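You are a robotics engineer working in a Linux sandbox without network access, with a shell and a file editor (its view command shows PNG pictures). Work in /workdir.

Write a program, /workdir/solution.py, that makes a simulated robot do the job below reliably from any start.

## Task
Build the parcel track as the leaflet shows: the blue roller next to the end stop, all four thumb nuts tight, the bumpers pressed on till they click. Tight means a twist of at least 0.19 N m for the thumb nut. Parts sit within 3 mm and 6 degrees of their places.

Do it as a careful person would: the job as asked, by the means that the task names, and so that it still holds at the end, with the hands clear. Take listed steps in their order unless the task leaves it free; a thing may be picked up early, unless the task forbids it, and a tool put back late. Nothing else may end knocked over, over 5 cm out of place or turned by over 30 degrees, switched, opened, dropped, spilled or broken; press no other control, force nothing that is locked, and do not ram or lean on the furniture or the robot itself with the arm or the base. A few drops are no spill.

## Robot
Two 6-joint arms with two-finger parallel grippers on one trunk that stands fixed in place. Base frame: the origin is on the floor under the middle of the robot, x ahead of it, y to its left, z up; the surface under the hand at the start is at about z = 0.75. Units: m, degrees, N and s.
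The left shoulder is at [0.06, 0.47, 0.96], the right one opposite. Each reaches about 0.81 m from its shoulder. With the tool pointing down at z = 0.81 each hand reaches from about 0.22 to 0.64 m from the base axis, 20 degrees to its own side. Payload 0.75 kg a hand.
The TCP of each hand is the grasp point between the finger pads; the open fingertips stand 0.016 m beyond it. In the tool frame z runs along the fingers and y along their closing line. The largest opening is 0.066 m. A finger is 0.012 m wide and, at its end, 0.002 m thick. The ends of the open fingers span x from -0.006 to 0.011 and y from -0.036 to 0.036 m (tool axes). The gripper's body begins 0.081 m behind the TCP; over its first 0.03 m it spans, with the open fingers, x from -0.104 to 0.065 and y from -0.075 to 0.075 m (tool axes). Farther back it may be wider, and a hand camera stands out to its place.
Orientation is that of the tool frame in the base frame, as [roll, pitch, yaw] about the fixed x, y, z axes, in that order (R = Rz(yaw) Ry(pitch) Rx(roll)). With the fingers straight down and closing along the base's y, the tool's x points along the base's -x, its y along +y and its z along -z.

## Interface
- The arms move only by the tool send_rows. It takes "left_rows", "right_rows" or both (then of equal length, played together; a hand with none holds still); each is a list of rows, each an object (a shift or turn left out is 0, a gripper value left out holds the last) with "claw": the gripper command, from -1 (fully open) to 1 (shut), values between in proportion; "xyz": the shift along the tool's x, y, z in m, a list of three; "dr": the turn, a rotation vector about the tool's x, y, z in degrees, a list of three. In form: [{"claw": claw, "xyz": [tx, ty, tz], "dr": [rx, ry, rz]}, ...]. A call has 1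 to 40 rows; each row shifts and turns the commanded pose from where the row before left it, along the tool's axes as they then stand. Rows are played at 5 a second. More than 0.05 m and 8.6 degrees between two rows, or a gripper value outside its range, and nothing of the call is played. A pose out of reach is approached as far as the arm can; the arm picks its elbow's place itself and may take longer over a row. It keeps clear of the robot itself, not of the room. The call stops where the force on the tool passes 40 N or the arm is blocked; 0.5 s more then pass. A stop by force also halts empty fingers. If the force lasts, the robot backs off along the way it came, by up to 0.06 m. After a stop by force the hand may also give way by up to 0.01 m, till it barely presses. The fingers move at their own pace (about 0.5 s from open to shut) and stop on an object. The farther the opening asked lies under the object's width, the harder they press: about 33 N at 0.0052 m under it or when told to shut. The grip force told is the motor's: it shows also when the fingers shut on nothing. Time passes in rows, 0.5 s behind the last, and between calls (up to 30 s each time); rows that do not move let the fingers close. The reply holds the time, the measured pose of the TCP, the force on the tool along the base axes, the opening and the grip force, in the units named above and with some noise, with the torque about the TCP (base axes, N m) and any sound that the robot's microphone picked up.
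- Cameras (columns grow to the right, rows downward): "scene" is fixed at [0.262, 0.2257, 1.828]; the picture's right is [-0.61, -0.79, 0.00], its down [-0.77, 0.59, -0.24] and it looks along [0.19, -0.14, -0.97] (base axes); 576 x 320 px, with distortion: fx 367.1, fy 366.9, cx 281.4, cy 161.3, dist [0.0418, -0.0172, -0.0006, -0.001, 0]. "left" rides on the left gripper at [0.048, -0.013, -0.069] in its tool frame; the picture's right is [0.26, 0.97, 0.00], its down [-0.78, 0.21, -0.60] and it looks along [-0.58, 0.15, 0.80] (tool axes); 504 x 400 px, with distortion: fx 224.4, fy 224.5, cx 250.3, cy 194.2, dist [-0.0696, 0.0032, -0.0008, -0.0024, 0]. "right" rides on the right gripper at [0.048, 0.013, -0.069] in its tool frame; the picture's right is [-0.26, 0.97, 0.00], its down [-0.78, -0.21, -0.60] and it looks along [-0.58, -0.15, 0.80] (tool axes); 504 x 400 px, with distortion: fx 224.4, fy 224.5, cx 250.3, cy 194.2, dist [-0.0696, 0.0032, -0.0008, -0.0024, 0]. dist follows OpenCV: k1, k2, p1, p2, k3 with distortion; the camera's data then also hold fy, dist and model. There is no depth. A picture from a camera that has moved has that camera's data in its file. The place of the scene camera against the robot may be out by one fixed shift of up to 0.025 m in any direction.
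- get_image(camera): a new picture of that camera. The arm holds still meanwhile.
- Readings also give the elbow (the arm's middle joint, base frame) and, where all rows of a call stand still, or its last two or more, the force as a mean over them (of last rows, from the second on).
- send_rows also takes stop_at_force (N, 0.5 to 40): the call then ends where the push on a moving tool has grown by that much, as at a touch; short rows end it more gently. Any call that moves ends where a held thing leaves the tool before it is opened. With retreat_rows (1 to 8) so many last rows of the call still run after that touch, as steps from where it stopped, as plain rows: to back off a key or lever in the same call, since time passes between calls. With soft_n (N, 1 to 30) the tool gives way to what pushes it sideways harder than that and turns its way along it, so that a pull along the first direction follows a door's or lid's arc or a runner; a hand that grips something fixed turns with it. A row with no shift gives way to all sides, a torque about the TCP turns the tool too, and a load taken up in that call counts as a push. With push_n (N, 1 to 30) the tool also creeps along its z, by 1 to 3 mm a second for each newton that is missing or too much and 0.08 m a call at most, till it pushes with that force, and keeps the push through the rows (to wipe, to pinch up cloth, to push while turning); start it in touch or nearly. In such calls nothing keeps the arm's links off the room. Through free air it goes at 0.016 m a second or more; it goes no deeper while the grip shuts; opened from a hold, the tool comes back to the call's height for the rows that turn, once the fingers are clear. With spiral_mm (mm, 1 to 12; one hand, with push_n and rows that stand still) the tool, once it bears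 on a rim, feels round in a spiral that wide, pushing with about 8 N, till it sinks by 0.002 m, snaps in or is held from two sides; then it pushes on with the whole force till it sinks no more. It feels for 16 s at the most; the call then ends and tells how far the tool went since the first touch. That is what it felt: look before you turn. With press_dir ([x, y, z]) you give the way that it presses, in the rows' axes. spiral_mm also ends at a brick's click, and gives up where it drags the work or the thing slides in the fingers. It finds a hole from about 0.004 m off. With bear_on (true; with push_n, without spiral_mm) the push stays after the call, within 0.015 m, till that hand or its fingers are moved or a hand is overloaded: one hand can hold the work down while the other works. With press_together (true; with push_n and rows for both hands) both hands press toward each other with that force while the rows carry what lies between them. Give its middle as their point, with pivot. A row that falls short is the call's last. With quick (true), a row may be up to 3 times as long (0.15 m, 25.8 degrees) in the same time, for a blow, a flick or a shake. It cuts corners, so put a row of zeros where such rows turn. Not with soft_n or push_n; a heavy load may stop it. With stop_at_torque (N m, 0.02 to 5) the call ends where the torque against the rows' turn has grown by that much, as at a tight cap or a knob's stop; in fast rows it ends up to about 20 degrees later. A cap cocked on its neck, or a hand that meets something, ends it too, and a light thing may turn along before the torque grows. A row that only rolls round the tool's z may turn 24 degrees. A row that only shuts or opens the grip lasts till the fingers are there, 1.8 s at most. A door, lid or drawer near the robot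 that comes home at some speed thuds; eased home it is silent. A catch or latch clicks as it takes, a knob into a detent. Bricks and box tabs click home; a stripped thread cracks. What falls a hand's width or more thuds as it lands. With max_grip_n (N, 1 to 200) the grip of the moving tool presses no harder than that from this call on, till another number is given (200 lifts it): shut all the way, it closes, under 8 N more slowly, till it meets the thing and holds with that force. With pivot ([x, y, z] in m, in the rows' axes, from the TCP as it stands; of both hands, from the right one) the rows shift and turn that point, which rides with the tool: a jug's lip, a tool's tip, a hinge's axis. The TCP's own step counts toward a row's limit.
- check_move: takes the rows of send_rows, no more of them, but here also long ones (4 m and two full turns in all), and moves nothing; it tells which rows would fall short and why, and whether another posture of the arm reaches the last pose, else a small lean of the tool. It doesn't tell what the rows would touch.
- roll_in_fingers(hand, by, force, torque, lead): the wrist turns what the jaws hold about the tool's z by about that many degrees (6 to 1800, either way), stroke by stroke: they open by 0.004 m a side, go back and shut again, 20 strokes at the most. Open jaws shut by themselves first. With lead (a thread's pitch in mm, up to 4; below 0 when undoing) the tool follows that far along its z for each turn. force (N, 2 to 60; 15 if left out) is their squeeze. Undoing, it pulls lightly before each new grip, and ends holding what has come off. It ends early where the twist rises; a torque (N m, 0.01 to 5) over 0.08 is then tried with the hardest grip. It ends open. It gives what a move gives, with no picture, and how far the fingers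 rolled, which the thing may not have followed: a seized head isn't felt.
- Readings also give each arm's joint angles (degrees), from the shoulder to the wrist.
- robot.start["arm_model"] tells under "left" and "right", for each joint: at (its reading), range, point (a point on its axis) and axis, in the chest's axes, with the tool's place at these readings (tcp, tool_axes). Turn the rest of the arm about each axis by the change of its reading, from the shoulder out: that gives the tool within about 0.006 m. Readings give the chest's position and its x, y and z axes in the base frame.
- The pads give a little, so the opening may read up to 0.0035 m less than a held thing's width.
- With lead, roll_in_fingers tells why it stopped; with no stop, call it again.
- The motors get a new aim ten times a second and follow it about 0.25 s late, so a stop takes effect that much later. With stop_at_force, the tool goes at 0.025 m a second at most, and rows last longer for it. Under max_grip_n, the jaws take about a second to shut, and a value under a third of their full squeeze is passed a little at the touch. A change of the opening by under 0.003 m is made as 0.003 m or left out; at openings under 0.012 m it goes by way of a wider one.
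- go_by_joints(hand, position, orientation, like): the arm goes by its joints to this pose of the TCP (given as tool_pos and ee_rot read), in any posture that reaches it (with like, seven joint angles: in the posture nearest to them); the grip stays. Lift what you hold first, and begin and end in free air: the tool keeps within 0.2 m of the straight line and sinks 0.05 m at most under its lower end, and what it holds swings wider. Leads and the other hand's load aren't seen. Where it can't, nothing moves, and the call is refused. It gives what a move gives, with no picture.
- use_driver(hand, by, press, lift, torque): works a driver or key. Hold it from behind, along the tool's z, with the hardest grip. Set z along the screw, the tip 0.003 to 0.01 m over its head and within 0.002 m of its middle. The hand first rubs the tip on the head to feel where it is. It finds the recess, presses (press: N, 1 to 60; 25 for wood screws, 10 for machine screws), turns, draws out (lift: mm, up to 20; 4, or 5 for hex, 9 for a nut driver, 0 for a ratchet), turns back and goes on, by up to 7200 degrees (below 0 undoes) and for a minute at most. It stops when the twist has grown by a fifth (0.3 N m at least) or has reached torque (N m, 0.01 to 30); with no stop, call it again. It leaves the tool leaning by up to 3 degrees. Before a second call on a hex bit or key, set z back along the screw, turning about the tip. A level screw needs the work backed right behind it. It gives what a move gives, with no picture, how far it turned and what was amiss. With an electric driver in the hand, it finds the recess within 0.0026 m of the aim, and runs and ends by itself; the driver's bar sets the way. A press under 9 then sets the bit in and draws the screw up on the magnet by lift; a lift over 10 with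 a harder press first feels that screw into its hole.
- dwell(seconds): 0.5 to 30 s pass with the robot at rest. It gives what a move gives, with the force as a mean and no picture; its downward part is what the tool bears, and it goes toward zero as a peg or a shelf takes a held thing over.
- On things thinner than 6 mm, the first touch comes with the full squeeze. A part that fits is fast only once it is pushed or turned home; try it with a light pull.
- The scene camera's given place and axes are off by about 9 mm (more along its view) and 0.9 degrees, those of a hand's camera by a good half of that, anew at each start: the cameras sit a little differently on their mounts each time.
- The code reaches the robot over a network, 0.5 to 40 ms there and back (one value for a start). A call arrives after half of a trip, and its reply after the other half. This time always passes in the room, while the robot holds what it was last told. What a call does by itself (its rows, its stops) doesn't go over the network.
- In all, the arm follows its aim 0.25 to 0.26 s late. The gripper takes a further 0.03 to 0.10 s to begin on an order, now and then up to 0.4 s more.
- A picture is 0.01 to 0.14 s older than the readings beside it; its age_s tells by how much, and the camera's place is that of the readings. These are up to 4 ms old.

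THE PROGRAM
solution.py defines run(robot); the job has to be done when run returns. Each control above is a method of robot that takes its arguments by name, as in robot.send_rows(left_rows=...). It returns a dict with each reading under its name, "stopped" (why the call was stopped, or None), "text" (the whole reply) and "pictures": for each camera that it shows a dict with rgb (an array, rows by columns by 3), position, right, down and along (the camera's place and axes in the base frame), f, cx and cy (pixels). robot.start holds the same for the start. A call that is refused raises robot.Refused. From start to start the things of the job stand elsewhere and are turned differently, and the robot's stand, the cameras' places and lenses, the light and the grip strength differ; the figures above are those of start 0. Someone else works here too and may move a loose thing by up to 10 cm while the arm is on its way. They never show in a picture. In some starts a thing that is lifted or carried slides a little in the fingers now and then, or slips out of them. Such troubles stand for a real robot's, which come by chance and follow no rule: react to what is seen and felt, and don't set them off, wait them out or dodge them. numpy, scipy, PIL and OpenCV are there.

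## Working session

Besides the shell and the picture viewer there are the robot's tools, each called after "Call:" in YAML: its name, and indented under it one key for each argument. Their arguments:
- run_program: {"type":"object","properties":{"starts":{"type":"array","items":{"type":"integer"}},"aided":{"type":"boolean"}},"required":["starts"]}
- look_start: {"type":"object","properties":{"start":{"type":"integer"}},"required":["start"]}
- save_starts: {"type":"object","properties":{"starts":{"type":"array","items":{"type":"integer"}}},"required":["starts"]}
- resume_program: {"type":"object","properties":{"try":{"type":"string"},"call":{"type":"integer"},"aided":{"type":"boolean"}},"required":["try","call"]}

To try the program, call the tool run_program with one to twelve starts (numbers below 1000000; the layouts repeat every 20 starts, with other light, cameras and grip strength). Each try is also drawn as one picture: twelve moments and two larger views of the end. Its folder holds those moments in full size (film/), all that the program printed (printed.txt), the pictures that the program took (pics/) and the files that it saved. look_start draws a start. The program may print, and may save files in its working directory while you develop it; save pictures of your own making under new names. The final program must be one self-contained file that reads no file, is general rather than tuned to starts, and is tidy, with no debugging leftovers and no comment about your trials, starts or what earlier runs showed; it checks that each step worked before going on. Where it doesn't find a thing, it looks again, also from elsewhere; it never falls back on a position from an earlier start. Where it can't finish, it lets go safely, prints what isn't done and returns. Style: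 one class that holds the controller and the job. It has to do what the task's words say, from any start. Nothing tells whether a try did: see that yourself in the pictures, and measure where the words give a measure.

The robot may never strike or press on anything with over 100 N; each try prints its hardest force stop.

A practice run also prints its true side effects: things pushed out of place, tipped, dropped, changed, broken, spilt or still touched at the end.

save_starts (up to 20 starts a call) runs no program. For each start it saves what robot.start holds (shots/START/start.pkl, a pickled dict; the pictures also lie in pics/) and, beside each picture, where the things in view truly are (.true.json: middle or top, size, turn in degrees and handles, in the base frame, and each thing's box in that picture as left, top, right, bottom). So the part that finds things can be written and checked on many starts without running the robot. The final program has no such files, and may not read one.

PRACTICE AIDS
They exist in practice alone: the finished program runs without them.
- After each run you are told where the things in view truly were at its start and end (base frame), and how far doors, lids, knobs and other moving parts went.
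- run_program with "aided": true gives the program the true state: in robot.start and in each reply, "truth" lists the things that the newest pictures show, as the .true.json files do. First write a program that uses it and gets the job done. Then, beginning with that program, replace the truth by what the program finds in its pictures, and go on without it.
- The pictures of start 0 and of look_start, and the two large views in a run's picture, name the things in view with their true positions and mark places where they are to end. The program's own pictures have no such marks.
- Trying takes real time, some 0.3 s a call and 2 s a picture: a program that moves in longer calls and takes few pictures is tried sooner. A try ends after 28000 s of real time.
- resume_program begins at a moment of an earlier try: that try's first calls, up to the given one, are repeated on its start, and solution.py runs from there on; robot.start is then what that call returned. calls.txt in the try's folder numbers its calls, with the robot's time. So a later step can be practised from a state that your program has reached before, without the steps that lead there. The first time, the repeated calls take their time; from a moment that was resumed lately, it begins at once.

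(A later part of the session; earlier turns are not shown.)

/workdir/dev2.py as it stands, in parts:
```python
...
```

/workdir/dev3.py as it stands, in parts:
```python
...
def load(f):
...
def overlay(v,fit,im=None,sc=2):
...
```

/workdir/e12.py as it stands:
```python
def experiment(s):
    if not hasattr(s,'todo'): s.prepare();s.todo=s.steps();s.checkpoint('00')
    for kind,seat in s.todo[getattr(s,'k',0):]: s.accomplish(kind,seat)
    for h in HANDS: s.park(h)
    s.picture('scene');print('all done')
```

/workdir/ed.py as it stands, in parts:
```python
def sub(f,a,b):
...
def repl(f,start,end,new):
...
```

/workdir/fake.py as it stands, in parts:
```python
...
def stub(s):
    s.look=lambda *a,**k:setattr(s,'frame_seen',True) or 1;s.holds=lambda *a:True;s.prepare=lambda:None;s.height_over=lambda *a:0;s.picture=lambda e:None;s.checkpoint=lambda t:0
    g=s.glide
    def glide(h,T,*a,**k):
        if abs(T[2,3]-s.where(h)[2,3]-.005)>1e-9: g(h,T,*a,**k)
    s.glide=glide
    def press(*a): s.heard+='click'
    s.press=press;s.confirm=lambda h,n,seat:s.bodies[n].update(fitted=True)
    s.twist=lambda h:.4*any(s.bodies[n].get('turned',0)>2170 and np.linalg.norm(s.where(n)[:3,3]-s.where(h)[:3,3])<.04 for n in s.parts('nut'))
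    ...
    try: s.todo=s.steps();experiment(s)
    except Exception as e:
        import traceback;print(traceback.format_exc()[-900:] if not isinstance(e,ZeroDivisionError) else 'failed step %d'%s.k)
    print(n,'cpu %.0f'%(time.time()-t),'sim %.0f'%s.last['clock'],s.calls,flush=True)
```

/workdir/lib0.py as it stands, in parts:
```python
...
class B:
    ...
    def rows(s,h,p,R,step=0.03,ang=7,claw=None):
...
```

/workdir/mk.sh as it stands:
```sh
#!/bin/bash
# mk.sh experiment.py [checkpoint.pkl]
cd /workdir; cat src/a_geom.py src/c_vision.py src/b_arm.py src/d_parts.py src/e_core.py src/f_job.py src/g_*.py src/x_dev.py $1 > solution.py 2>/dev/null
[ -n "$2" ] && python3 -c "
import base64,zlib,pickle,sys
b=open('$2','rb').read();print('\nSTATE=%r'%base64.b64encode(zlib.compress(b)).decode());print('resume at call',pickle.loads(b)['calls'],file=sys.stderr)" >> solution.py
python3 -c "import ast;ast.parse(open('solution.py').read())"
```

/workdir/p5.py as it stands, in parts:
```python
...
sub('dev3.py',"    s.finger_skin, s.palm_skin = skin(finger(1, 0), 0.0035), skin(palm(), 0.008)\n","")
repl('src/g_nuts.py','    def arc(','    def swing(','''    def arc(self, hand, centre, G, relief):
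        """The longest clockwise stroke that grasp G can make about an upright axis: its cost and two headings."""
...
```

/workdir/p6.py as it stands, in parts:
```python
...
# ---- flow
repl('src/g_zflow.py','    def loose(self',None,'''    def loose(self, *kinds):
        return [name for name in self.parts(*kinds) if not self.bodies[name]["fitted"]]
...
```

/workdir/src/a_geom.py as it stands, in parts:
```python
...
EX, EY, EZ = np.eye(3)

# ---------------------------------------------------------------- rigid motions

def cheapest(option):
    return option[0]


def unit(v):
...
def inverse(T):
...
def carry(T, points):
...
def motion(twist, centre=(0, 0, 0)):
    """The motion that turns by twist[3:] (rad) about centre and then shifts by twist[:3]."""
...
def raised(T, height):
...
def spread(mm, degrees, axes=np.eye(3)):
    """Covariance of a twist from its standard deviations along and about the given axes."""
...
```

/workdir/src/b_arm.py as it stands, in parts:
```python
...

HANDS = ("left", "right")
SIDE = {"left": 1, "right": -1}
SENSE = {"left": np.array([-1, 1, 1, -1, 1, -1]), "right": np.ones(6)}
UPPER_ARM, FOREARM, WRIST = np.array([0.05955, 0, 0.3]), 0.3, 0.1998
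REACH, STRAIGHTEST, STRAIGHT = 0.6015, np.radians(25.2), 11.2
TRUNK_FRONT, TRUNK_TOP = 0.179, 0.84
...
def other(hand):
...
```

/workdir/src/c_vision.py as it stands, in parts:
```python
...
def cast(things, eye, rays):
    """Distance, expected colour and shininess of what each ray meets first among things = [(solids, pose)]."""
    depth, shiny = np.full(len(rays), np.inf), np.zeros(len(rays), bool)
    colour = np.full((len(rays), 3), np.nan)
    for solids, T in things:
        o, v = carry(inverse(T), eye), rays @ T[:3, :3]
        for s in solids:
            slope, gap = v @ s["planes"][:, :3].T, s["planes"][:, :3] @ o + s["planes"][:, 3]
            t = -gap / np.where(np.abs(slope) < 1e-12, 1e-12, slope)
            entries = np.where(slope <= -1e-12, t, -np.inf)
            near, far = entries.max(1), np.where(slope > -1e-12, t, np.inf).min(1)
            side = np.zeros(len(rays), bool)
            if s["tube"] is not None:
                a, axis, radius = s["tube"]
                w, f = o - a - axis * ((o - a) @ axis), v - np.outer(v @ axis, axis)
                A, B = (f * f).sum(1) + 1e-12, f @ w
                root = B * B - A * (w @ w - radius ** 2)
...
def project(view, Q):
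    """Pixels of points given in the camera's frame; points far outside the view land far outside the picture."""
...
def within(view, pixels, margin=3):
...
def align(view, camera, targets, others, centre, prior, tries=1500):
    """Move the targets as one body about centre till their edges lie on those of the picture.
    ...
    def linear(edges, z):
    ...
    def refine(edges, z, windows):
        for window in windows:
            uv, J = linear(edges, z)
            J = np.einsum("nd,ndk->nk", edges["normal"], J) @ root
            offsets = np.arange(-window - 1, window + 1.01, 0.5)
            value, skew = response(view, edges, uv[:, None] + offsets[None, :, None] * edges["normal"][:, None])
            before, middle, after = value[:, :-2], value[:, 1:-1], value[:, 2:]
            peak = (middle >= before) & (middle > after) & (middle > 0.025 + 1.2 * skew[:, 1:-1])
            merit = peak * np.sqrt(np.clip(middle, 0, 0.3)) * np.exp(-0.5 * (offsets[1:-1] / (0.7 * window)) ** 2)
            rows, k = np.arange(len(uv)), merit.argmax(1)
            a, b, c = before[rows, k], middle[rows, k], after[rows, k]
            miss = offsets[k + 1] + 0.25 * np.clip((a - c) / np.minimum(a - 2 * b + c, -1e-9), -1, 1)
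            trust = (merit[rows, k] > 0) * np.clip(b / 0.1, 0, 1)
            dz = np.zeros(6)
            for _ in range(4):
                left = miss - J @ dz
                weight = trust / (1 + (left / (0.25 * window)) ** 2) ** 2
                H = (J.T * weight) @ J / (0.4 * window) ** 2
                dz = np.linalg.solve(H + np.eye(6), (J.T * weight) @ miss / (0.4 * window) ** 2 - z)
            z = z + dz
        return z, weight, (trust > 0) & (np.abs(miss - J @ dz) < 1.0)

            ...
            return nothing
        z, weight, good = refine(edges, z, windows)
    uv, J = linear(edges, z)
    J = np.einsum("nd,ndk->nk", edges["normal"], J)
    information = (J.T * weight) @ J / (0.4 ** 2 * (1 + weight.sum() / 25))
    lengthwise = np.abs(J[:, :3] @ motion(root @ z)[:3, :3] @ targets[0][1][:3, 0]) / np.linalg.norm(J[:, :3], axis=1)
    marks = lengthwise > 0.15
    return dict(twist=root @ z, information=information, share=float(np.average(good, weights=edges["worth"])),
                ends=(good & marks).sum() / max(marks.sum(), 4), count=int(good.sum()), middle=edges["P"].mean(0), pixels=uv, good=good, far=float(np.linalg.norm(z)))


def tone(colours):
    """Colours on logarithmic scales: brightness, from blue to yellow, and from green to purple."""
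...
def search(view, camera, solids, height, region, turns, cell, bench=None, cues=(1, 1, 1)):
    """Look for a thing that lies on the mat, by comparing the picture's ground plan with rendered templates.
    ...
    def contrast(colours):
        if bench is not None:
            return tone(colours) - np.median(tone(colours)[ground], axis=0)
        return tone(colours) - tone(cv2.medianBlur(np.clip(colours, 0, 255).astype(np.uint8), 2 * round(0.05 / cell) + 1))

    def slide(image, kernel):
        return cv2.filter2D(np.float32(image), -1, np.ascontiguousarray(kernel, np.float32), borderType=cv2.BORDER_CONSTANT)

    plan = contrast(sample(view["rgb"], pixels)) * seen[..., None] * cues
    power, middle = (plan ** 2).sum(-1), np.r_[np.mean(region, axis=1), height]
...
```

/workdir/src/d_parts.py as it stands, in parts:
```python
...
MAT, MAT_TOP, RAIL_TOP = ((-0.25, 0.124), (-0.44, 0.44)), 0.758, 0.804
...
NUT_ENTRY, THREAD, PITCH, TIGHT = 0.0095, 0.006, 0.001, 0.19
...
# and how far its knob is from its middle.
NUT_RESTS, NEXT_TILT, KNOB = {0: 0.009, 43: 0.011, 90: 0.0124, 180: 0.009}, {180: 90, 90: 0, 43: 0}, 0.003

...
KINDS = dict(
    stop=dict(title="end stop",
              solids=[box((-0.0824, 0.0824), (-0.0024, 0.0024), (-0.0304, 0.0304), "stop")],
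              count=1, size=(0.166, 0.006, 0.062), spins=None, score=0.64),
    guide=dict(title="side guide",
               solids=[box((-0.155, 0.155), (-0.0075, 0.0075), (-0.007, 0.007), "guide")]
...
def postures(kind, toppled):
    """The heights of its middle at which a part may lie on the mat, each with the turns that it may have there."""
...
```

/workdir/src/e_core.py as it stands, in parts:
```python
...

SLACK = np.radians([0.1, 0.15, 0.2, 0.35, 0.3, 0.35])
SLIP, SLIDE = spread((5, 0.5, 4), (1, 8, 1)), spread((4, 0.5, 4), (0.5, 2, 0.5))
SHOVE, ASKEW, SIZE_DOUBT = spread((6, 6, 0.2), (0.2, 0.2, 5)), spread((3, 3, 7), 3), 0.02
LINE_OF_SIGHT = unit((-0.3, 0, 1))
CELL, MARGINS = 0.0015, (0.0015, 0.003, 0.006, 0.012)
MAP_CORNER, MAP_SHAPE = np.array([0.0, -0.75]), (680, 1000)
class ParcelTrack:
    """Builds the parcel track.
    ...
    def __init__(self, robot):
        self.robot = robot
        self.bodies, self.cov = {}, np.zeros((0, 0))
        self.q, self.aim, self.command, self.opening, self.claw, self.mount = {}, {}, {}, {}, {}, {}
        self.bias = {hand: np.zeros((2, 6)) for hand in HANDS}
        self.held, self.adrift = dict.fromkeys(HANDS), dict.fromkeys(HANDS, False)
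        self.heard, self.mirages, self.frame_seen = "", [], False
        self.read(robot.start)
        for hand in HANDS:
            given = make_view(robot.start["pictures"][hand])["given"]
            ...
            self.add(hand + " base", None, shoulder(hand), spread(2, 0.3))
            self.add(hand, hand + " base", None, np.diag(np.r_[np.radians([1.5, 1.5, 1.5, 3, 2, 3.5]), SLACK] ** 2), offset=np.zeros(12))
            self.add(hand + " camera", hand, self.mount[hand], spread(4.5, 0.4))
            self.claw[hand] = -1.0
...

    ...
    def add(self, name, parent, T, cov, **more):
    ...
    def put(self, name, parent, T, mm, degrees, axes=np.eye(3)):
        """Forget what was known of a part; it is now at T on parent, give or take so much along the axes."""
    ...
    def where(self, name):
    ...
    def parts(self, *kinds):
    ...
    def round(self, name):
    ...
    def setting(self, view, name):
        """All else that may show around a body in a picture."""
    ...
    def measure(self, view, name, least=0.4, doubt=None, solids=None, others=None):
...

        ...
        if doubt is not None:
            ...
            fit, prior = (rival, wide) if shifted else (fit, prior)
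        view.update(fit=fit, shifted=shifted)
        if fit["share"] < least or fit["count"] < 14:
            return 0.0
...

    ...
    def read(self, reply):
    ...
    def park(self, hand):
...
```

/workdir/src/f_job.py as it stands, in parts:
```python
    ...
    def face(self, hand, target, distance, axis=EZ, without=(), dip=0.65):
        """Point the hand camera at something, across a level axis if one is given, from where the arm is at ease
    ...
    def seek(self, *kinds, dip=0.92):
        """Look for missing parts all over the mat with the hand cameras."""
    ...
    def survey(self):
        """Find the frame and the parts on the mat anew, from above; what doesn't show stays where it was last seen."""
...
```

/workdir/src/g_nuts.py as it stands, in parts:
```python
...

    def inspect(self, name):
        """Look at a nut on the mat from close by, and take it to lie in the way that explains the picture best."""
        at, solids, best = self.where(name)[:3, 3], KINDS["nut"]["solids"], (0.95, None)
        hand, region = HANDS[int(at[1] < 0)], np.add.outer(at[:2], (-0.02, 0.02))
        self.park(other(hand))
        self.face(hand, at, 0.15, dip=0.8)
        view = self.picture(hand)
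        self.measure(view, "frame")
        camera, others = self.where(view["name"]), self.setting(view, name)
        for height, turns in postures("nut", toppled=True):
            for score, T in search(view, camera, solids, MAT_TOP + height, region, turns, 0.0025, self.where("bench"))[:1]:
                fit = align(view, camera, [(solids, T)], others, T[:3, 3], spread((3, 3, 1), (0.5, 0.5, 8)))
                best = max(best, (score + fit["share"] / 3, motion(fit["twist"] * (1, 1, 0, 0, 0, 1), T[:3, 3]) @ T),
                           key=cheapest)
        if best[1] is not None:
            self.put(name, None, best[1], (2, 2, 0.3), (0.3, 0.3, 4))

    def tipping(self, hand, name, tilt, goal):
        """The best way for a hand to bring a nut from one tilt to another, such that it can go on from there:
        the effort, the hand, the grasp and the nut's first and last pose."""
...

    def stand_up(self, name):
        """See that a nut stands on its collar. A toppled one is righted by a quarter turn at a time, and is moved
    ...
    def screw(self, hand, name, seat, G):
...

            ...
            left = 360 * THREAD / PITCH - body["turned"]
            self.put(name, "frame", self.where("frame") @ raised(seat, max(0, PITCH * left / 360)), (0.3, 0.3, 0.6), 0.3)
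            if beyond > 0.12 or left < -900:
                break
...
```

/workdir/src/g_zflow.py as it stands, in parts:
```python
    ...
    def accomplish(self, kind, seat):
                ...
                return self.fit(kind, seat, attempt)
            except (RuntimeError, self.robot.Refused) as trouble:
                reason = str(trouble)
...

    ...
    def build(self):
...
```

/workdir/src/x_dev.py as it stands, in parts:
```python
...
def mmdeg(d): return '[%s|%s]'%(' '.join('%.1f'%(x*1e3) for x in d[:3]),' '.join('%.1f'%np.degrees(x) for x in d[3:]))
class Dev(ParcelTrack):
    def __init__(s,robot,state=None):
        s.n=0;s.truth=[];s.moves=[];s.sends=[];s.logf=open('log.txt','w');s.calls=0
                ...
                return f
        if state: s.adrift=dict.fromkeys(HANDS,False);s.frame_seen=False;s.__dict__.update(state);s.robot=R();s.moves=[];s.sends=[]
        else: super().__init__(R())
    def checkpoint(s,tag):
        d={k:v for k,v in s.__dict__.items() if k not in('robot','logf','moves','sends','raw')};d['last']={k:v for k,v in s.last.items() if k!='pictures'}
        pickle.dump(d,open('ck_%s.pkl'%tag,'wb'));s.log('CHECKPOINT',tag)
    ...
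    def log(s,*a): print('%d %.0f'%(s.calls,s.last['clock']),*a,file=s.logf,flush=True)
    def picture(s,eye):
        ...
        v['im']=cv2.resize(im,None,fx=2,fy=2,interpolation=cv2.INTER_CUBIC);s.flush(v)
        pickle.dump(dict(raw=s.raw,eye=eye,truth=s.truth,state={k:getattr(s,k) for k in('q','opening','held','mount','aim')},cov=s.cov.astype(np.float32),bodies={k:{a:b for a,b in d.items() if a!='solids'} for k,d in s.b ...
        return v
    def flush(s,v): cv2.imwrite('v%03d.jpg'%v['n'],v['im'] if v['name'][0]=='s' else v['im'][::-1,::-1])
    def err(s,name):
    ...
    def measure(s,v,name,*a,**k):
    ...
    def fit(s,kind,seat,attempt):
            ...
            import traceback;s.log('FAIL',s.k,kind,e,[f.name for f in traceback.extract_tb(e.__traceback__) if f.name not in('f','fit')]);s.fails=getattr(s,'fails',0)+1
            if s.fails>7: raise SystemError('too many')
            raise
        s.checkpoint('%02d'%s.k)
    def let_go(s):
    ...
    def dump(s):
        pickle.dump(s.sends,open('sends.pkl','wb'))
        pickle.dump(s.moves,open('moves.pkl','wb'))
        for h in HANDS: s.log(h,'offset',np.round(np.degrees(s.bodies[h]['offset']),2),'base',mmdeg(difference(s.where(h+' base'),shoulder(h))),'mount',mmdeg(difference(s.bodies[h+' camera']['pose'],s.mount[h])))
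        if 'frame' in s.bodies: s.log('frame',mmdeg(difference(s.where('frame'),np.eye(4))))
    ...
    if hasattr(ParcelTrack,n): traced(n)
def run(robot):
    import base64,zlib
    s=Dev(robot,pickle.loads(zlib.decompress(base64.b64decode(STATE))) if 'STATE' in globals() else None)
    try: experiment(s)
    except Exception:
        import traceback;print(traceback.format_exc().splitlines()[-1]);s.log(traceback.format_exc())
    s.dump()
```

View /workdir/v/m.png

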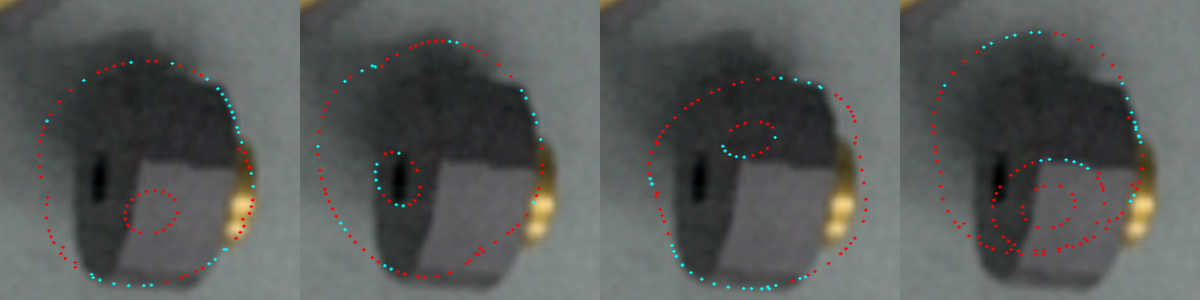

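```bash
cd /workdir && cat > t94.py <<'EOF'
from dev3 import *
import re
def trial(f,at,tilt0):
    s,v=load(f);s.measure(v,'frame');solids=KINDS['nut']['solids'];region=np.add.outer(at[:2],(-.02,.02))
    name=min(s.parts('nut'),key=lambda n:np.linalg.norm(s.where(n)[:3,3]-at))
    if np.linalg.norm(s.where(name)[:3,3]-at)>.02 or s.bodies[name]['parent']: return
    camera,others=s.where(v['name']),s.setting(v,name);rows=[]
    uv=project(v,carry(inverse(camera),at))
    if not within(v,uv,40) or np.linalg.norm(camera[:3,3]-at)>.24 or np.linalg.norm(camera[:3,3]-at)<.135 or v['robot'][int(uv[1])-15:int(uv[1])+15,int(uv[0])-15:int(uv[0])+15].any(): return
    t=time.process_time()
    for (h,turns),tilt in zip(postures('nut',True),NUT_RESTS):
      for R in turns:
        for score,T in search(v,camera,solids,MAT_TOP+h,region,[R],.0025,s.where('bench'))[:1]:
            fit=align(v,camera,[(solids,T)],others,T[:3,3],spread((3,3,1),(.5,.5,6)),200)
            rows.append((tilt,score,fit['share'],fit['count'],R[:,2],fit))
    out=[]
    for tilt in NUT_RESTS:
        r=max((r for r in rows if r[0]==tilt),key=lambda r:r[1]+r[2],default=(tilt,0,0,0,EZ,{}));out.append(r)
    b=max(out,key=lambda r:r[1]+r[2])
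    print(f[5:-4],'true',tilt0,'got',b[0],'OK' if abs(b[0]-tilt0)<10 else 'WRONG',' '.join('%.2f/%.2f'%r[1:3] for r in out),'%.1fs'%(time.process_time()-t),flush=True)
    im=overlay(v,b[5],sc=4);c=(uv*4).astype(int);return cv2.resize(im[max(0,c[1]-120):c[1]+120,max(0,c[0]-120):c[0]+120],(160,160))
if __name__=='__main__':
    ims=[]
    for f in sorted(glob.glob('runs/031_start1*/v*.pkl')):
        d=pickle.load(open(f,'rb'))
        if d['eye']=='scene': continue
        for t in d['truth']:
            if t['name']=='thumb nut' and t['centre'][2]<.775 and (t['tilt'] or np.random.rand()<.15):
                r=trial(f,np.array(t['centre']),t['tilt'])
                if r is not None: ims.append(r)
    ims+=[0*ims[0]]*(-len(ims)%8)
    cv2.imwrite('v/m.png',np.vstack([np.hstack(ims[i:i+8]) for i in range(0,len(ims),8)]))
EOF
OMP_NUM_THREADS=1 python3 t94.py
```

```text
Traceback (most recent call last):
  File "/workdir/t94.py", line 29, in <module>
    r=trial(f,np.array(t['centre']),t['tilt'])
  File "/workdir/t94.py", line 5, in trial
    name=min(s.parts('nut'),key=lambda n:np.linalg.norm(s.where(n)[:3,3]-at))
ValueError: min() iterable argument is empty
```

View /workdir/v/m.png

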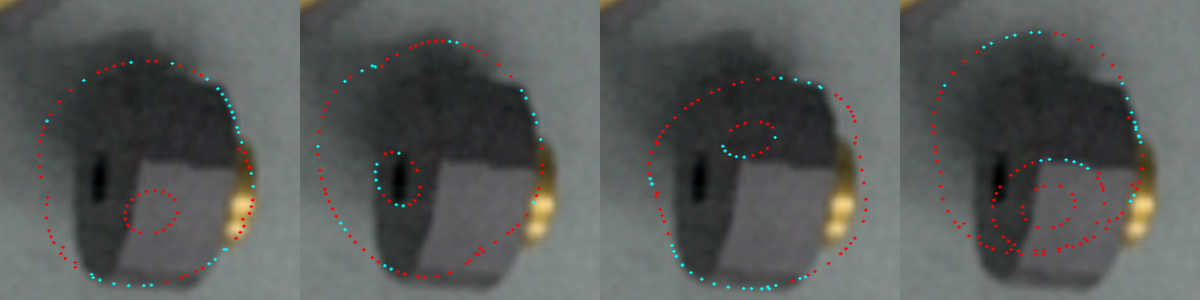

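```bash
cd /workdir && sed -i "s/    name=min(s.parts('nut')/    if not s.parts('nut'): return\n    name=min(s.parts('nut')/" t94.py && OMP_NUM_THREADS=1 python3 t94.py
```

```text
031_start108/v021 true 0 got 0 OK 0.91/0.95 0.87/0.68 0.81/0.34 0.67/0.42 4.0s
031_start108/v022 true 0 got 0 OK 0.78/0.79 0.81/0.42 0.83/0.34 0.64/0.30 4.3s
031_start108/v024 true 0 got 0 OK 0.90/0.82 0.89/0.50 0.93/0.54 0.67/0.31 4.1s
031_start108/v026 true 38 got 90 WRONG 0.83/0.30 0.80/0.41 0.86/0.38 0.68/0.27 4.1s
031_start108/v031 true 0 got 0 OK 0.90/0.97 0.86/0.68 0.86/0.58 0.63/0.43 4.2s
031_start108/v031 true 88 got 90 OK 0.72/0.31 0.72/0.51 0.83/0.61 0.68/0.24 4.2s
031_start108/v034 true 88 got 90 OK 0.72/0.35 0.70/0.56 0.83/0.63 0.68/0.25 4.1s
031_start122/v024 true 0 got 0 OK 0.89/0.97 0.89/0.62 0.80/0.43 0.62/0.29 4.1s
031_start122/v026 true 88 got 90 OK 0.86/0.39 0.90/0.62 0.93/0.78 0.00/0.00 3.8s
031_start122/v029 true 88 got 90 OK 0.83/0.22 0.84/0.37 0.85/0.55 0.66/0.19 3.9s
031_start122/v029 true 88 got 90 OK 0.81/0.36 0.83/0.37 0.84/0.54 0.64/0.27 4.0s
031_start122/v030 true 88 got 90 OK 0.75/0.21 0.74/0.38 0.83/0.56 0.65/0.24 3.9s
031_start122/v034 true 0 got 0 OK 0.54/0.82 0.55/0.46 0.55/0.49 0.41/0.24 3.9s
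031_start122/v035 true 88 got 90 OK 0.76/0.23 0.71/0.40 0.85/0.59 0.65/0.20 3.8s
031_start122/v035 true 180 got 180 OK 0.71/0.68 0.72/0.71 0.75/0.50 0.85/0.71 3.9s
031_start122/v036 true 88 got 90 OK 0.81/0.39 0.82/0.44 0.82/0.64 0.63/0.20 3.8s
031_start122/v037 true 88 got 90 OK 0.80/0.26 0.81/0.37 0.83/0.70 0.65/0.26 3.7s
031_start122/v037 true 180 got 180 OK 0.70/0.56 0.71/0.58 0.73/0.39 0.81/0.80 3.9s
031_start122/v039 true 88 got 90 OK 0.86/0.35 0.88/0.69 0.90/0.75 0.67/0.25 3.4s
031_start122/v040 true 88 got 90 OK 0.00/0.00 0.70/0.50 0.77/0.49 0.00/0.00 2.7s
031_start122/v041 true 88 got 90 OK 0.74/0.26 0.77/0.44 0.81/0.62 0.73/0.24 4.1s
```

View /workdir/v/m.png

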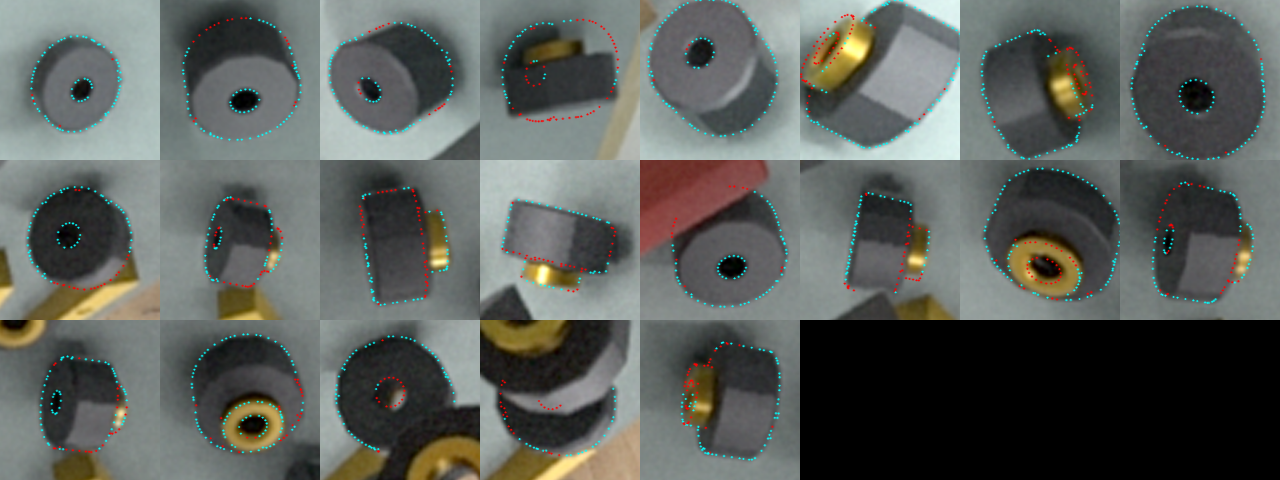

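```bash
cd /workdir && cat ed.py && python3 - <<'EOF'
from ed import *
sub('src/d_parts.py','{0: 0.009, 43: 0.011, 90: 0.0124, 180: 0.009}, {180: 90, 90: 0, 43: 0}','{0: 0.009, 38: 0.011, 90: 0.0126, 180: 0.009}, {180: 90, 90: 0, 38: 0}')
EOF
cat > t95.py <<'EOF'
from t94 import *
ims=[]
for f in sorted(glob.glob('runs/031_start108/v*.pkl')):
    d=pickle.load(open(f,'rb'))
    for t in d['truth']:
        if d['eye']!='scene' and t['name']=='thumb nut' and t['centre'][2]<.775 and 20<t['tilt']<60:
            print(f);r=trial(f,np.array(t['centre']),t['tilt'])
            if r is not None: ims.append(r)
cv2.imwrite('v/m.png',cv2.resize(np.hstack(ims),None,fx=2,fy=2))
EOF
OMP_NUM_THREADS=1 python3 t95.py
```

```text
def sub(f,a,b):
    f='/workdir/'+f;s=open(f).read();assert s.count(a)==1,(f,a,s.count(a));open(f,'w').write(s.replace(a,b))
def repl(f,start,end,new):
    f='/workdir/'+f;s=open(f).read();assert s.count(start)==1,(start,s.count(start));i=s.index(start);j=s.index(end,i+1) if end else len(s);open(f,'w').write(s[:i]+new+s[j:])
runs/031_start108/v025.pkl
runs/031_start108/v026.pkl
031_start108/v026 true 38 got 38 OK 0.83/0.30 0.81/0.55 0.84/0.36 0.68/0.27 3.5s
runs/031_start108/v027.pkl
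runs/031_start108/v028.pkl
runs/031_start108/v029.pkl
runs/031_start108/v030.pkl
runs/031_start108/v031.pkl
runs/031_start108/v032.pkl
runs/031_start108/v033.pkl
runs/031_start108/v034.pkl
```

```bash
cd /workdir && python3 - <<'EOF'
from ed import *
repl('src/g_nuts.py','    def inspect(self, name):','    def tipping(self','''    def inspect(self, name):
        """Look at a nut on the mat from close by, and take it to lie in the way that explains the picture best."""
        at, solids, best = self.where(name)[:3, 3], KINDS["nut"]["solids"], (1.15, None)
        hand, region = HANDS[int(at[1] < 0)], np.add.outer(at[:2], (-0.02, 0.02))
        self.park(other(hand))
        self.face(hand, at, 0.15, dip=0.8)
        view = self.picture(hand)
        self.measure(view, "frame")
        camera, bench, others = self.where(view["name"]), self.where("bench"), self.setting(view, name)
        for height, turns in postures("nut", toppled=True):
            for R in turns:
                for score, T in search(view, camera, solids, MAT_TOP + height, region, [R], 0.0025, bench)[:1]:
                    fit = align(view, camera, [(solids, T)], others, T[:3, 3], spread((3, 3, 1), (0.5, 0.5, 6)), 200)
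                    T = motion(fit["twist"] * (1, 1, 0, 0, 0, 1), T[:3, 3]) @ T
                    best = max(best, (score + fit["share"] - 0.08 * (R[2, 2] < 0.9), T), key=cheapest)
        if best[1] is not None:
            self.put(name, None, best[1], (2, 2, 0.3), (0.3, 0.3, 4))

''')
EOF
ls -d runs/02[5-9]* | tr '\n' ' '; ls runs/029_start119 | grep -c pkl
cat > t96.py <<'EOF'
from t94 import *
np.random.seed(int(sys.argv[1]))
fs=sorted(glob.glob('runs/02[5-9]*/v*.pkl'));np.random.shuffle(fs);n=0
for f in fs:
    d=pickle.load(open(f,'rb'))
    if d['eye']=='scene' or not any(b.get('kind')=='nut' for b in d['bodies'].values()): continue
    cam=np.array(d['raw']['position'])
    for t in d['truth']:
        if t['name']=='thumb nut' and t['centre'][2]<.775 and .135<np.linalg.norm(cam-t['centre'])<.22:
            r=trial(f,np.array(t['centre']),t['tilt']);n+=r is not None;break
    if n>=45: break
EOF
(OMP_NUM_THREADS=1 timeout 500 python3 t96.py 1 > /tmp/a.txt & OMP_NUM_THREADS=1 timeout 500 python3 t96.py 2 > /tmp/b.txt; wait); cat /tmp/a.txt /tmp/b.txt | wc -l; cat /tmp/a.txt /tmp/b.txt | python3 -c "
import sys,re
for l in sys.stdin:
    m=[float(a)+float(b) for a,b in re.findall(r'(\d\.\d\d)/(\d\.\d\d)',l)]
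    if m[0]-max(m[1:])<.1: print(l.strip())"
```

```text
runs/025_start100 runs/025_start108 runs/025_start109 runs/025_start111 runs/025_start112 runs/025_start114 runs/025_start117 runs/025_start119 runs/025_start133 runs/025_start75 runs/025_start78 runs/025_start83 runs/026_start112 runs/027_start108 runs/027_start119 runs/027_start121 runs/027_start122 runs/027_start124 runs/027_start125 runs/027_start126 runs/027_start127 runs/027_start128 runs/027_start130 runs/027_start135 runs/027_start136 runs/028_start108 runs/029_start108 runs/029_start119 runs/029_start121 runs/029_start122 runs/029_start124 runs/029_start125 runs/029_start126 runs/029_start127 runs/029_start128 runs/029_start130 runs/029_start135 runs/029_start136 0
90
```

```bash
cd /workdir && sed -i "s/    s.press=press;/    s.stand_up=lambda n:0;s.comes_up=lambda h:False;s.press=press;/" fake.py && ./mk.sh e12.py && OMP_NUM_THREADS=1 timeout 550 python3 fake.py 3; cat > e17.py <<'EOF'
def experiment(s):
    s.survey();s.seek('nut')
    for name in s.parts('nut'):
        try: s.stand_up(name)
        except RuntimeError as e: s.log('FAIL',e);print(e);s.let_go()
    s.survey();print([t['tilt'] for t in s.truth if t['name']=='thumb nut'])
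EOF
./mk.sh e17.py runs/031_start122/ck_01.pkl
```

```text
all done
3 cpu 35 sim 1885 828resume at call 106
```

Call:
resume_program:
  try: "031_start122"
  call: 106
  aided: true

```text
start 122: the program ran to its end; ended at 417 s after 66 calls; force stops 0; side effects: none; picture: runs/032_start122/film.png
truly, at the start (base frame, m): steel roller middle [0.599, 0.295, 0.771], turned 0.0 degrees; steel roller middle [0.395, 0.295, 0.771], turned 0.0 degrees; steel roller middle [0.65, 0.295, 0.771], turned 0.0 degrees; steel roller middle [0.446, 0.295, 0.771], turned 0.0 degrees; steel roller middle [0.701, 0.295, 0.771], turned 0.0 degrees; steel roller middle [0.548, 0.295, 0.771], turned 0.0 degrees; brake roller middle [0.497, 0.295, 0.771], turned 0.0 degrees; end stop middle [0.55, -0.43, 0.789], turned -90.0 degrees; side guide middle [0.472, -0.05, 0.765], turned -90.0 degrees; side guide middle [0.416, -0.03, 0.765], turned -90.0 degrees; entry bumper middle [0.665, -0.3, 0.769], turned -90.0 degrees; thumb nut middle [0.58, -0.3, 0.767], turned -90.0 degrees; thumb nut middle [0.58, -0.362, 0.767], turned -90.0 degrees; entry bumper middle [0.665, -0.362, 0.769], turned -90.0 degrees; thumb nut middle [0.505, -0.3, 0.767], turned -90.0 degrees; thumb nut middle [0.489, -0.384, 0.767], turned -19.0 degrees
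truly, at the end (base frame, m): steel roller middle [0.599, 0.295, 0.771], turned 0.0 degrees; steel roller middle [0.395, 0.295, 0.771], turned 0.0 degrees; steel roller middle [0.65, 0.295, 0.771], turned 0.0 degrees; steel roller middle [0.446, 0.295, 0.771], turned 0.0 degrees; steel roller middle [0.701, 0.295, 0.771], turned 0.0 degrees; steel roller middle [0.548, 0.295, 0.771], turned 0.0 degrees; brake roller middle [0.497, 0.295, 0.771], turned 0.0 degrees; end stop middle [0.55, -0.43, 0.789], turned -90.0 degrees; side guide middle [0.472, -0.05, 0.765], turned -90.0 degrees; side guide middle [0.416, -0.03, 0.765], turned -90.0 degrees; entry bumper middle [0.665, -0.3, 0.769], turned -90.0 degrees; thumb nut middle [0.387, -0.243, 0.767], turned -124.0 degrees; thumb nut middle [0.398, 0.161, 0.767], turned 16.0 degrees; entry bumper middle [0.665, -0.362, 0.769], turned -90.0 degrees; thumb nut middle [0.477, -0.279, 0.767], turned -30.0 degrees; thumb nut middle [0.489, -0.384, 0.767], turned -19.0 degrees
[0, 0, 0, 0]
```

```bash
cd /workdir && cp -r src src_bak9 && python3 - <<'EOF'
from ed import *
import re,glob
for f in glob.glob('src/*.py'):
    s=open(f).read();open(f,'w').write(s.replace('cheapest','rating'))
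sub('src/a_geom.py','''# ---------------------------------------------------------------- rigid motions

def rating(option):
    return option[0]

''','''def rating(option):
    """Options are compared by the cost or score that they begin with."""
    return option[0]


# ---------------------------------------------------------------- rigid motions
''')
sub('src/c_vision.py','''            slope, gap = v @ s["planes"][:, :3].T, s["planes"][:, :3] @ o + s["planes"][:, 3]
            t = -gap /''','''            slope, outside = v @ s["planes"][:, :3].T, s["planes"][:, :3] @ o + s["planes"][:, 3]
            t = -outside /''')
sub('src/c_vision.py','''                ends=(good & marks).sum() / max(marks.sum(), 4), count=int(good.sum()), middle=edges["P"].mean(0), pixels=uv, good=good, far=float(np.linalg.norm(z)))''','''                pixels=uv, good=good, far=float(np.linalg.norm(z)),  # DEV
                ends=(good & marks).sum() / max(marks.sum(), 4), count=int(good.sum()), middle=edges["P"].mean(0))''')
sub('src/c_vision.py','''    uv, J = linear(edges, z)
    J = np.einsum("nd,ndk->nk", edges["normal"], J)
    information''','''    uv = linear(edges, z)[0]  # DEV
    J = np.einsum("nd,ndk->nk", edges["normal"], linear(edges, z)[1])
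    information''')
sub('src/c_vision.py','''        return tone(colours) - tone(cv2.medianBlur(np.clip(colours, 0, 255).astype(np.uint8), 2 * round(0.05 / cell) + 1))
''','''        around = cv2.medianBlur(np.clip(colours, 0, 255).astype(np.uint8), 2 * round(0.05 / cell) + 1)
        return tone(colours) - tone(around)
''')
sub('src/c_vision.py','''        return cv2.filter2D(np.float32(image), -1, np.ascontiguousarray(kernel, np.float32), borderType=cv2.BORDER_CONSTANT)
''','''        return cv2.filter2D(np.float32(image), -1, np.ascontiguousarray(kernel, np.float32),
                            borderType=cv2.BORDER_CONSTANT)
''')
sub('src/e_core.py','''            self.add(hand, hand + " base", None, np.diag(np.r_[np.radians([1.5, 1.5, 1.5, 3, 2, 3.5]), SLACK] ** 2), offset=np.zeros(12))''','''            self.add(hand, hand + " base", None, np.diag(np.r_[JOINT_DOUBT, SLACK] ** 2), offset=np.zeros(12))''')
sub('src/e_core.py','''SLACK = np.radians([0.1, 0.15, 0.2, 0.35, 0.3, 0.35])
SLIP, SLIDE = spread((5, 0.5, 4), (1, 8, 1)), spread((4, 0.5, 4), (0.5, 2, 0.5))
SHOVE, ASKEW, SIZE_DOUBT = spread((6, 6, 0.2), (0.2, 0.2, 5)), spread((3, 3, 7), 3), 0.02
LINE_OF_SIGHT = unit((-0.3, 0, 1))
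CELL, MARGINS''','''# How far the joints' readings may be off for good, and how far besides from one posture to the next.
JOINT_DOUBT, SLACK = np.radians([(1.5, 1.5, 1.5, 3, 2, 3.5), (0.1, 0.15, 0.2, 0.35, 0.3, 0.35)])

# How long and round parts may move in the fingers, how a part may be off on the mat and in its seat,
# and by what share its size may differ from its model's.
SLIP, SLIDE = spread((5, 0.5, 4), (1, 8, 1)), spread((4, 0.5, 4), (0.5, 2, 0.5))
SHOVE, ASKEW, SIZE_DOUBT = spread((6, 6, 0.2), (0.2, 0.2, 5)), spread((3, 3, 7), 3), 0.02

# The direction, in the tool's frame, in which a hand camera looks past the fingertips.
LINE_OF_SIGHT = unit((-0.3, 0, 1))

# The height map for keeping clear: its cell, the margins that are kept, and its extent.
CELL, MARGINS''')
sub('src/e_core.py','''        view.update(fit=fit, shifted=shifted)
''','''        view["fit"] = fit
        view["shifted"] = shifted  # DEV
''')
sub('src/e_core.py','''        self.robot = robot
''','''        self.robot, self.troubles = robot, (RuntimeError, ValueError, robot.Refused)
''')
s=open('src/g_zflow.py').read();open('src/g_zflow.py','w').write(s.replace('(RuntimeError, self.robot.Refused)','self.troubles'))
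sub('src/g_nuts.py','''            self.put(name, "frame", self.where("frame") @ raised(seat, max(0, PITCH * left / 360)), (0.3, 0.3, 0.6), 0.3)
''','''            height = max(0, PITCH * left / 360)
            self.put(name, "frame", self.where("frame") @ raised(seat, height), (0.3, 0.3, 0.6), 0.3)
''')
sub('src/b_arm.py','''HANDS = ("left", "right")
SIDE = {"left": 1, "right": -1}
SENSE''','''HANDS = ("left", "right")
SIDE = {"left": 1, "right": -1}

# The joints' senses, the links' lengths, the wrist's farthest reach, and the elbow's angles near full stretch.
SENSE''')
# dev logger: keep only the latest picture dumps, written out at a failure
sub('src/x_dev.py',"""        pickle.dump(dict(raw=s.raw,eye=eye,truth=s.truth,state={k:getattr(s,k) for k in('q','opening','held','mount','aim')},cov=s.cov.astype(np.float32),bodies={k:{a:b for a,b in d.items() if a!='solids'} for k,d in s.bodies.items()}),open('v%03d.pkl'%s.n,'wb'))
        return v
""","""        RING.append((s.n,pickle.dumps(dict(raw=s.raw,eye=eye,truth=s.truth,state={k:getattr(s,k) for k in('q','opening','held','mount','aim')},cov=s.cov.astype(np.float32),bodies={k:{a:b for a,b in d.items() if a!='solids'} for k,d in s.bodies.items()}))));del RING[:-14]
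        if eye=='scene': open('v%03d.pkl'%s.n,'wb').write(RING[-1][1])
        return v
    def spill(s):
        for n,b in RING: open('v%03d.pkl'%n,'wb').write(b)
""")
sub('src/x_dev.py',"class Dev(ParcelTrack):","RING=[]\nclass Dev(ParcelTrack):")
sub('src/x_dev.py',"""        except RuntimeError as e:
            import traceback;s.log('FAIL',s.k""","""        except Exception as e:
            s.spill();import traceback;s.log('FAIL',s.k""")
sub('src/x_dev.py',"            if s.fails>7: raise SystemError('too many')\n","            if s.fails>12: raise SystemError('too many')\n")
sub('src/x_dev.py',"if k not in('robot','logf'","if k not in('robot','troubles','logf'")
sub('src/x_dev.py',"s.robot=R();s.moves=[]","s.robot=R();s.troubles=(RuntimeError,ValueError,robot.Refused);s.moves=[]")
sub('src/x_dev.py',"print(traceback.format_exc().splitlines()[-1]);","s.spill();print(traceback.format_exc().splitlines()[-1]);")
sub('src/x_dev.py',"        pickle.dump(s.sends,open('sends.pkl','wb'))\n        pickle.dump(s.moves,open('moves.pkl','wb'))\n","")
EOF
cat > src/0_head.txt <<'EOF'
"""Builds the parcel track in the leaflet's order: steel rollers, blue roller, end stop, side guides, nuts, bumpers.

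The parts and the frame are found in the cameras' pictures and followed there while they are handled. Each step is
checked by sight, feel or sound, and is tried anew after a fresh look round if it has not worked. Units: m, N, s.
"""

EOF
cat > mkfinal.sh <<'EOF'
#!/bin/bash
cd /workdir
python3 - <<'PY'
import re
parts=[open('src/'+f).read() for f in ('0_head.txt','a_geom.py','c_vision.py','b_arm.py','d_parts.py','e_core.py','f_job.py','g_nuts.py','g_zflow.py')]
s=''.join(parts)+'\n\ndef run(robot):\n    ParcelTrack(robot).build()\n'
s=''.join(l for l in s.splitlines(True) if not l.rstrip().endswith('# DEV'))
s=re.sub(r'\n+(?=# -{20})','\n\n\n',s)
s=re.sub(r'\n+(?=    # -{20})','\n\n',s)
open('final.py','w').write(s)
PY
python3 -c "import ast;ast.parse(open('final.py').read())"; awk 'length>120{print FILENAME": "FNR" long"}' final.py; wc -l final.py
EOF
chmod +x mkfinal.sh; ./mkfinal.sh; python3 -m pyflakes final.py; python3 -m pycodestyle --max-line-length=120 final.py | head; python3 - <<'EOF'
import re,ast
s=open('/workdir/final.py').read();t=ast.parse(s)
names=[n.name for n in ast.walk(t) if isinstance(n,ast.FunctionDef)]+[x.id for n in t.body if isinstance(n,ast.Assign) for x in ast.walk(n.targets[0]) if isinstance(x,ast.Name)]
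print([n for n in names if len(re.findall(r'\b'+n+r'\b',s))<2])
EOF
cat sm.py; du -sh runs; df -h /workdir | tail -1
```

```text
2011 final.py
['run', '__init__']
#!/usr/bin/env python3
# compact summary of runs: sm.py 019 [start...]
import sys,glob,re
for d in sorted(glob.glob('/workdir/runs/%s_start*'%sys.argv[1])):
    st=d.split('start')[-1]
    if sys.argv[2:] and st not in sys.argv[2:]: continue
    L=open(d+'/log.txt').read().split('\n');out=[];cnt={};last=0
    for l in L:
        w=l.split()
        if len(w)<3 or not w[0].isdigit(): continue
        if w[2]=='DONE': out.append('%s%s+%d'%(w[3][:2],w[4],int(w[0])-last));last=int(w[0])
        elif w[2]=='CHECKPOINT' and w[3]=='00': last=int(w[0])
        elif w[2]=='FAIL': out.append('\n   FAIL@%s %s\n   '%(w[0],re.sub(r'stopped in row \d+ \(\w+ hand\): |; the commanded pose is now the measured one|\(the readings are from after the stop\)','',' '.join(w[3:]))[:170].replace("'","")))
        elif w[2]=='TEXT':
            t=re.sub(r"'stops so far: [^']*',? ?",'',l.split('TEXT',1)[1]);t=re.sub(r'[-\d.]+','#',t)
            if '[]' in t and 'None' in t or 'snap' in t: continue
            t=re.sub(r'.*\(row #: (.*?);.*',r'\1',t);t=re.sub(r'.*hand\): ','',t)[:50];cnt.setdefault(t,[]).append(w[0])
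        elif 'SHIFTED' in l: cnt.setdefault('shifted',[]).append(w[0]+w[4][:2])
    print('==',st,' '.join(out))
    for k,v in cnt.items(): print('    *',k.strip(),len(v),' '.join(v[:6]))
3.4G	runs
/dev/vda        252G  5.1G   77G   7% /
python3.13: No module named pyflakes
python3.13: No module named pycodestyle
```

```bash
cd /workdir && rm -f runs/025_*/v*.jpg && ./mk.sh e12.py && OMP_NUM_THREADS=1 timeout 550 python3 fake.py 13; ./mk.sh e15.py; cat e15.py
```

```text
all done
13 cpu 30 sim 2007 936
def experiment(s):
    s.prepare();s.todo=s.steps();s.checkpoint('00');print({k:len(s.parts(k)) for k in KINDS},[np.round(s.err(n)[:2]).tolist() for n in s.parts()])
    for kind,seat in s.todo[:1]: s.accomplish(kind,seat)
```

Call:
run_program:
  starts: [122]
  aided: true

```text
start 122: the program ran to its end; ended at 130 s after 60 calls; force stops 0; side effects: none; picture: runs/033_start122/film.png
truly, at the start (base frame, m): steel roller middle [0.599, 0.295, 0.771], turned 0.0 degrees; steel roller middle [0.395, 0.295, 0.771], turned 0.0 degrees; steel roller middle [0.65, 0.295, 0.771], turned 0.0 degrees; steel roller middle [0.446, 0.295, 0.771], turned 0.0 degrees; steel roller middle [0.701, 0.295, 0.771], turned 0.0 degrees; steel roller middle [0.548, 0.295, 0.771], turned 0.0 degrees; brake roller middle [0.497, 0.295, 0.771], turned 0.0 degrees; end stop middle [0.55, -0.43, 0.789], turned -90.0 degrees; side guide middle [0.472, -0.05, 0.765], turned -90.0 degrees; side guide middle [0.416, -0.03, 0.765], turned -90.0 degrees; entry bumper middle [0.665, -0.3, 0.769], turned -90.0 degrees; thumb nut middle [0.58, -0.3, 0.767], turned -90.0 degrees; thumb nut middle [0.58, -0.362, 0.767], turned -90.0 degrees; entry bumper middle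 [0.665, -0.362, 0.769], turned -90.0 degrees; thumb nut middle [0.505, -0.3, 0.767], turned -90.0 degrees; thumb nut middle [0.489, -0.384, 0.767], turned -19.0 degrees
truly, at the end (base frame, m): steel roller middle [0.599, 0.295, 0.771], turned 0.0 degrees; steel roller middle [0.395, 0.295, 0.771], turned 0.0 degrees; steel roller middle [0.65, 0.295, 0.771], turned 0.0 degrees; steel roller middle [0.611, 0.006, 0.796], turned -90.0 degrees; steel roller middle [0.701, 0.295, 0.771], turned 0.0 degrees; steel roller middle [0.548, 0.295, 0.771], turned 0.0 degrees; brake roller middle [0.497, 0.295, 0.771], turned 0.0 degrees; end stop middle [0.55, -0.43, 0.789], turned -90.0 degrees; side guide middle [0.472, -0.05, 0.765], turned -90.0 degrees; side guide middle [0.416, -0.03, 0.765], turned -90.0 degrees; entry bumper middle [0.665, -0.3, 0.769], turned -90.0 degrees; thumb nut middle [0.58, -0.3, 0.767], turned -90.0 degrees; thumb nut middle [0.58, -0.362, 0.767], turned -90.0 degrees; entry bumper middle [0.665, -0.362, 0.769], turned -90.0 degrees; thumb nut middle [0.505, -0.3, 0.767], turned -90.0 degrees; thumb nut middle [0.489, -0.384, 0.767], turned -19.0 degrees
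{'stop': 1, 'guide': 2, 'blue': 1, 'steel': 6, 'bumper': 2, 'nut': 4} [[-4.0, -3.0], [-3.0, -0.0], [-3.0, -0.0], [-3.0, 0.0], [-0.0, -0.0], [-1.0, -0.0], [-2.0, -0.0], [-2.0, -0.0], [-3.0, -0.0], [-2.0, -0.0], [-5.0, -3.0], [-4.0, -2.0], [-4.0, -2.0], [-4.0, -2.0], [-5.0, -2.0], [-5.0, -2.0]]
```

```bash
cd /workdir && ./mk.sh e12.py && tail -6 solution.py && ls runs | tail -3
```

```text
    s.dump()
def experiment(s):
    if not hasattr(s,'todo'): s.prepare();s.todo=s.steps();s.checkpoint('00')
    for kind,seat in s.todo[getattr(s,'k',0):]: s.accomplish(kind,seat)
    for h in HANDS: s.park(h)
    s.picture('scene');print('all done')
031_start122
032_start122
033_start122
```

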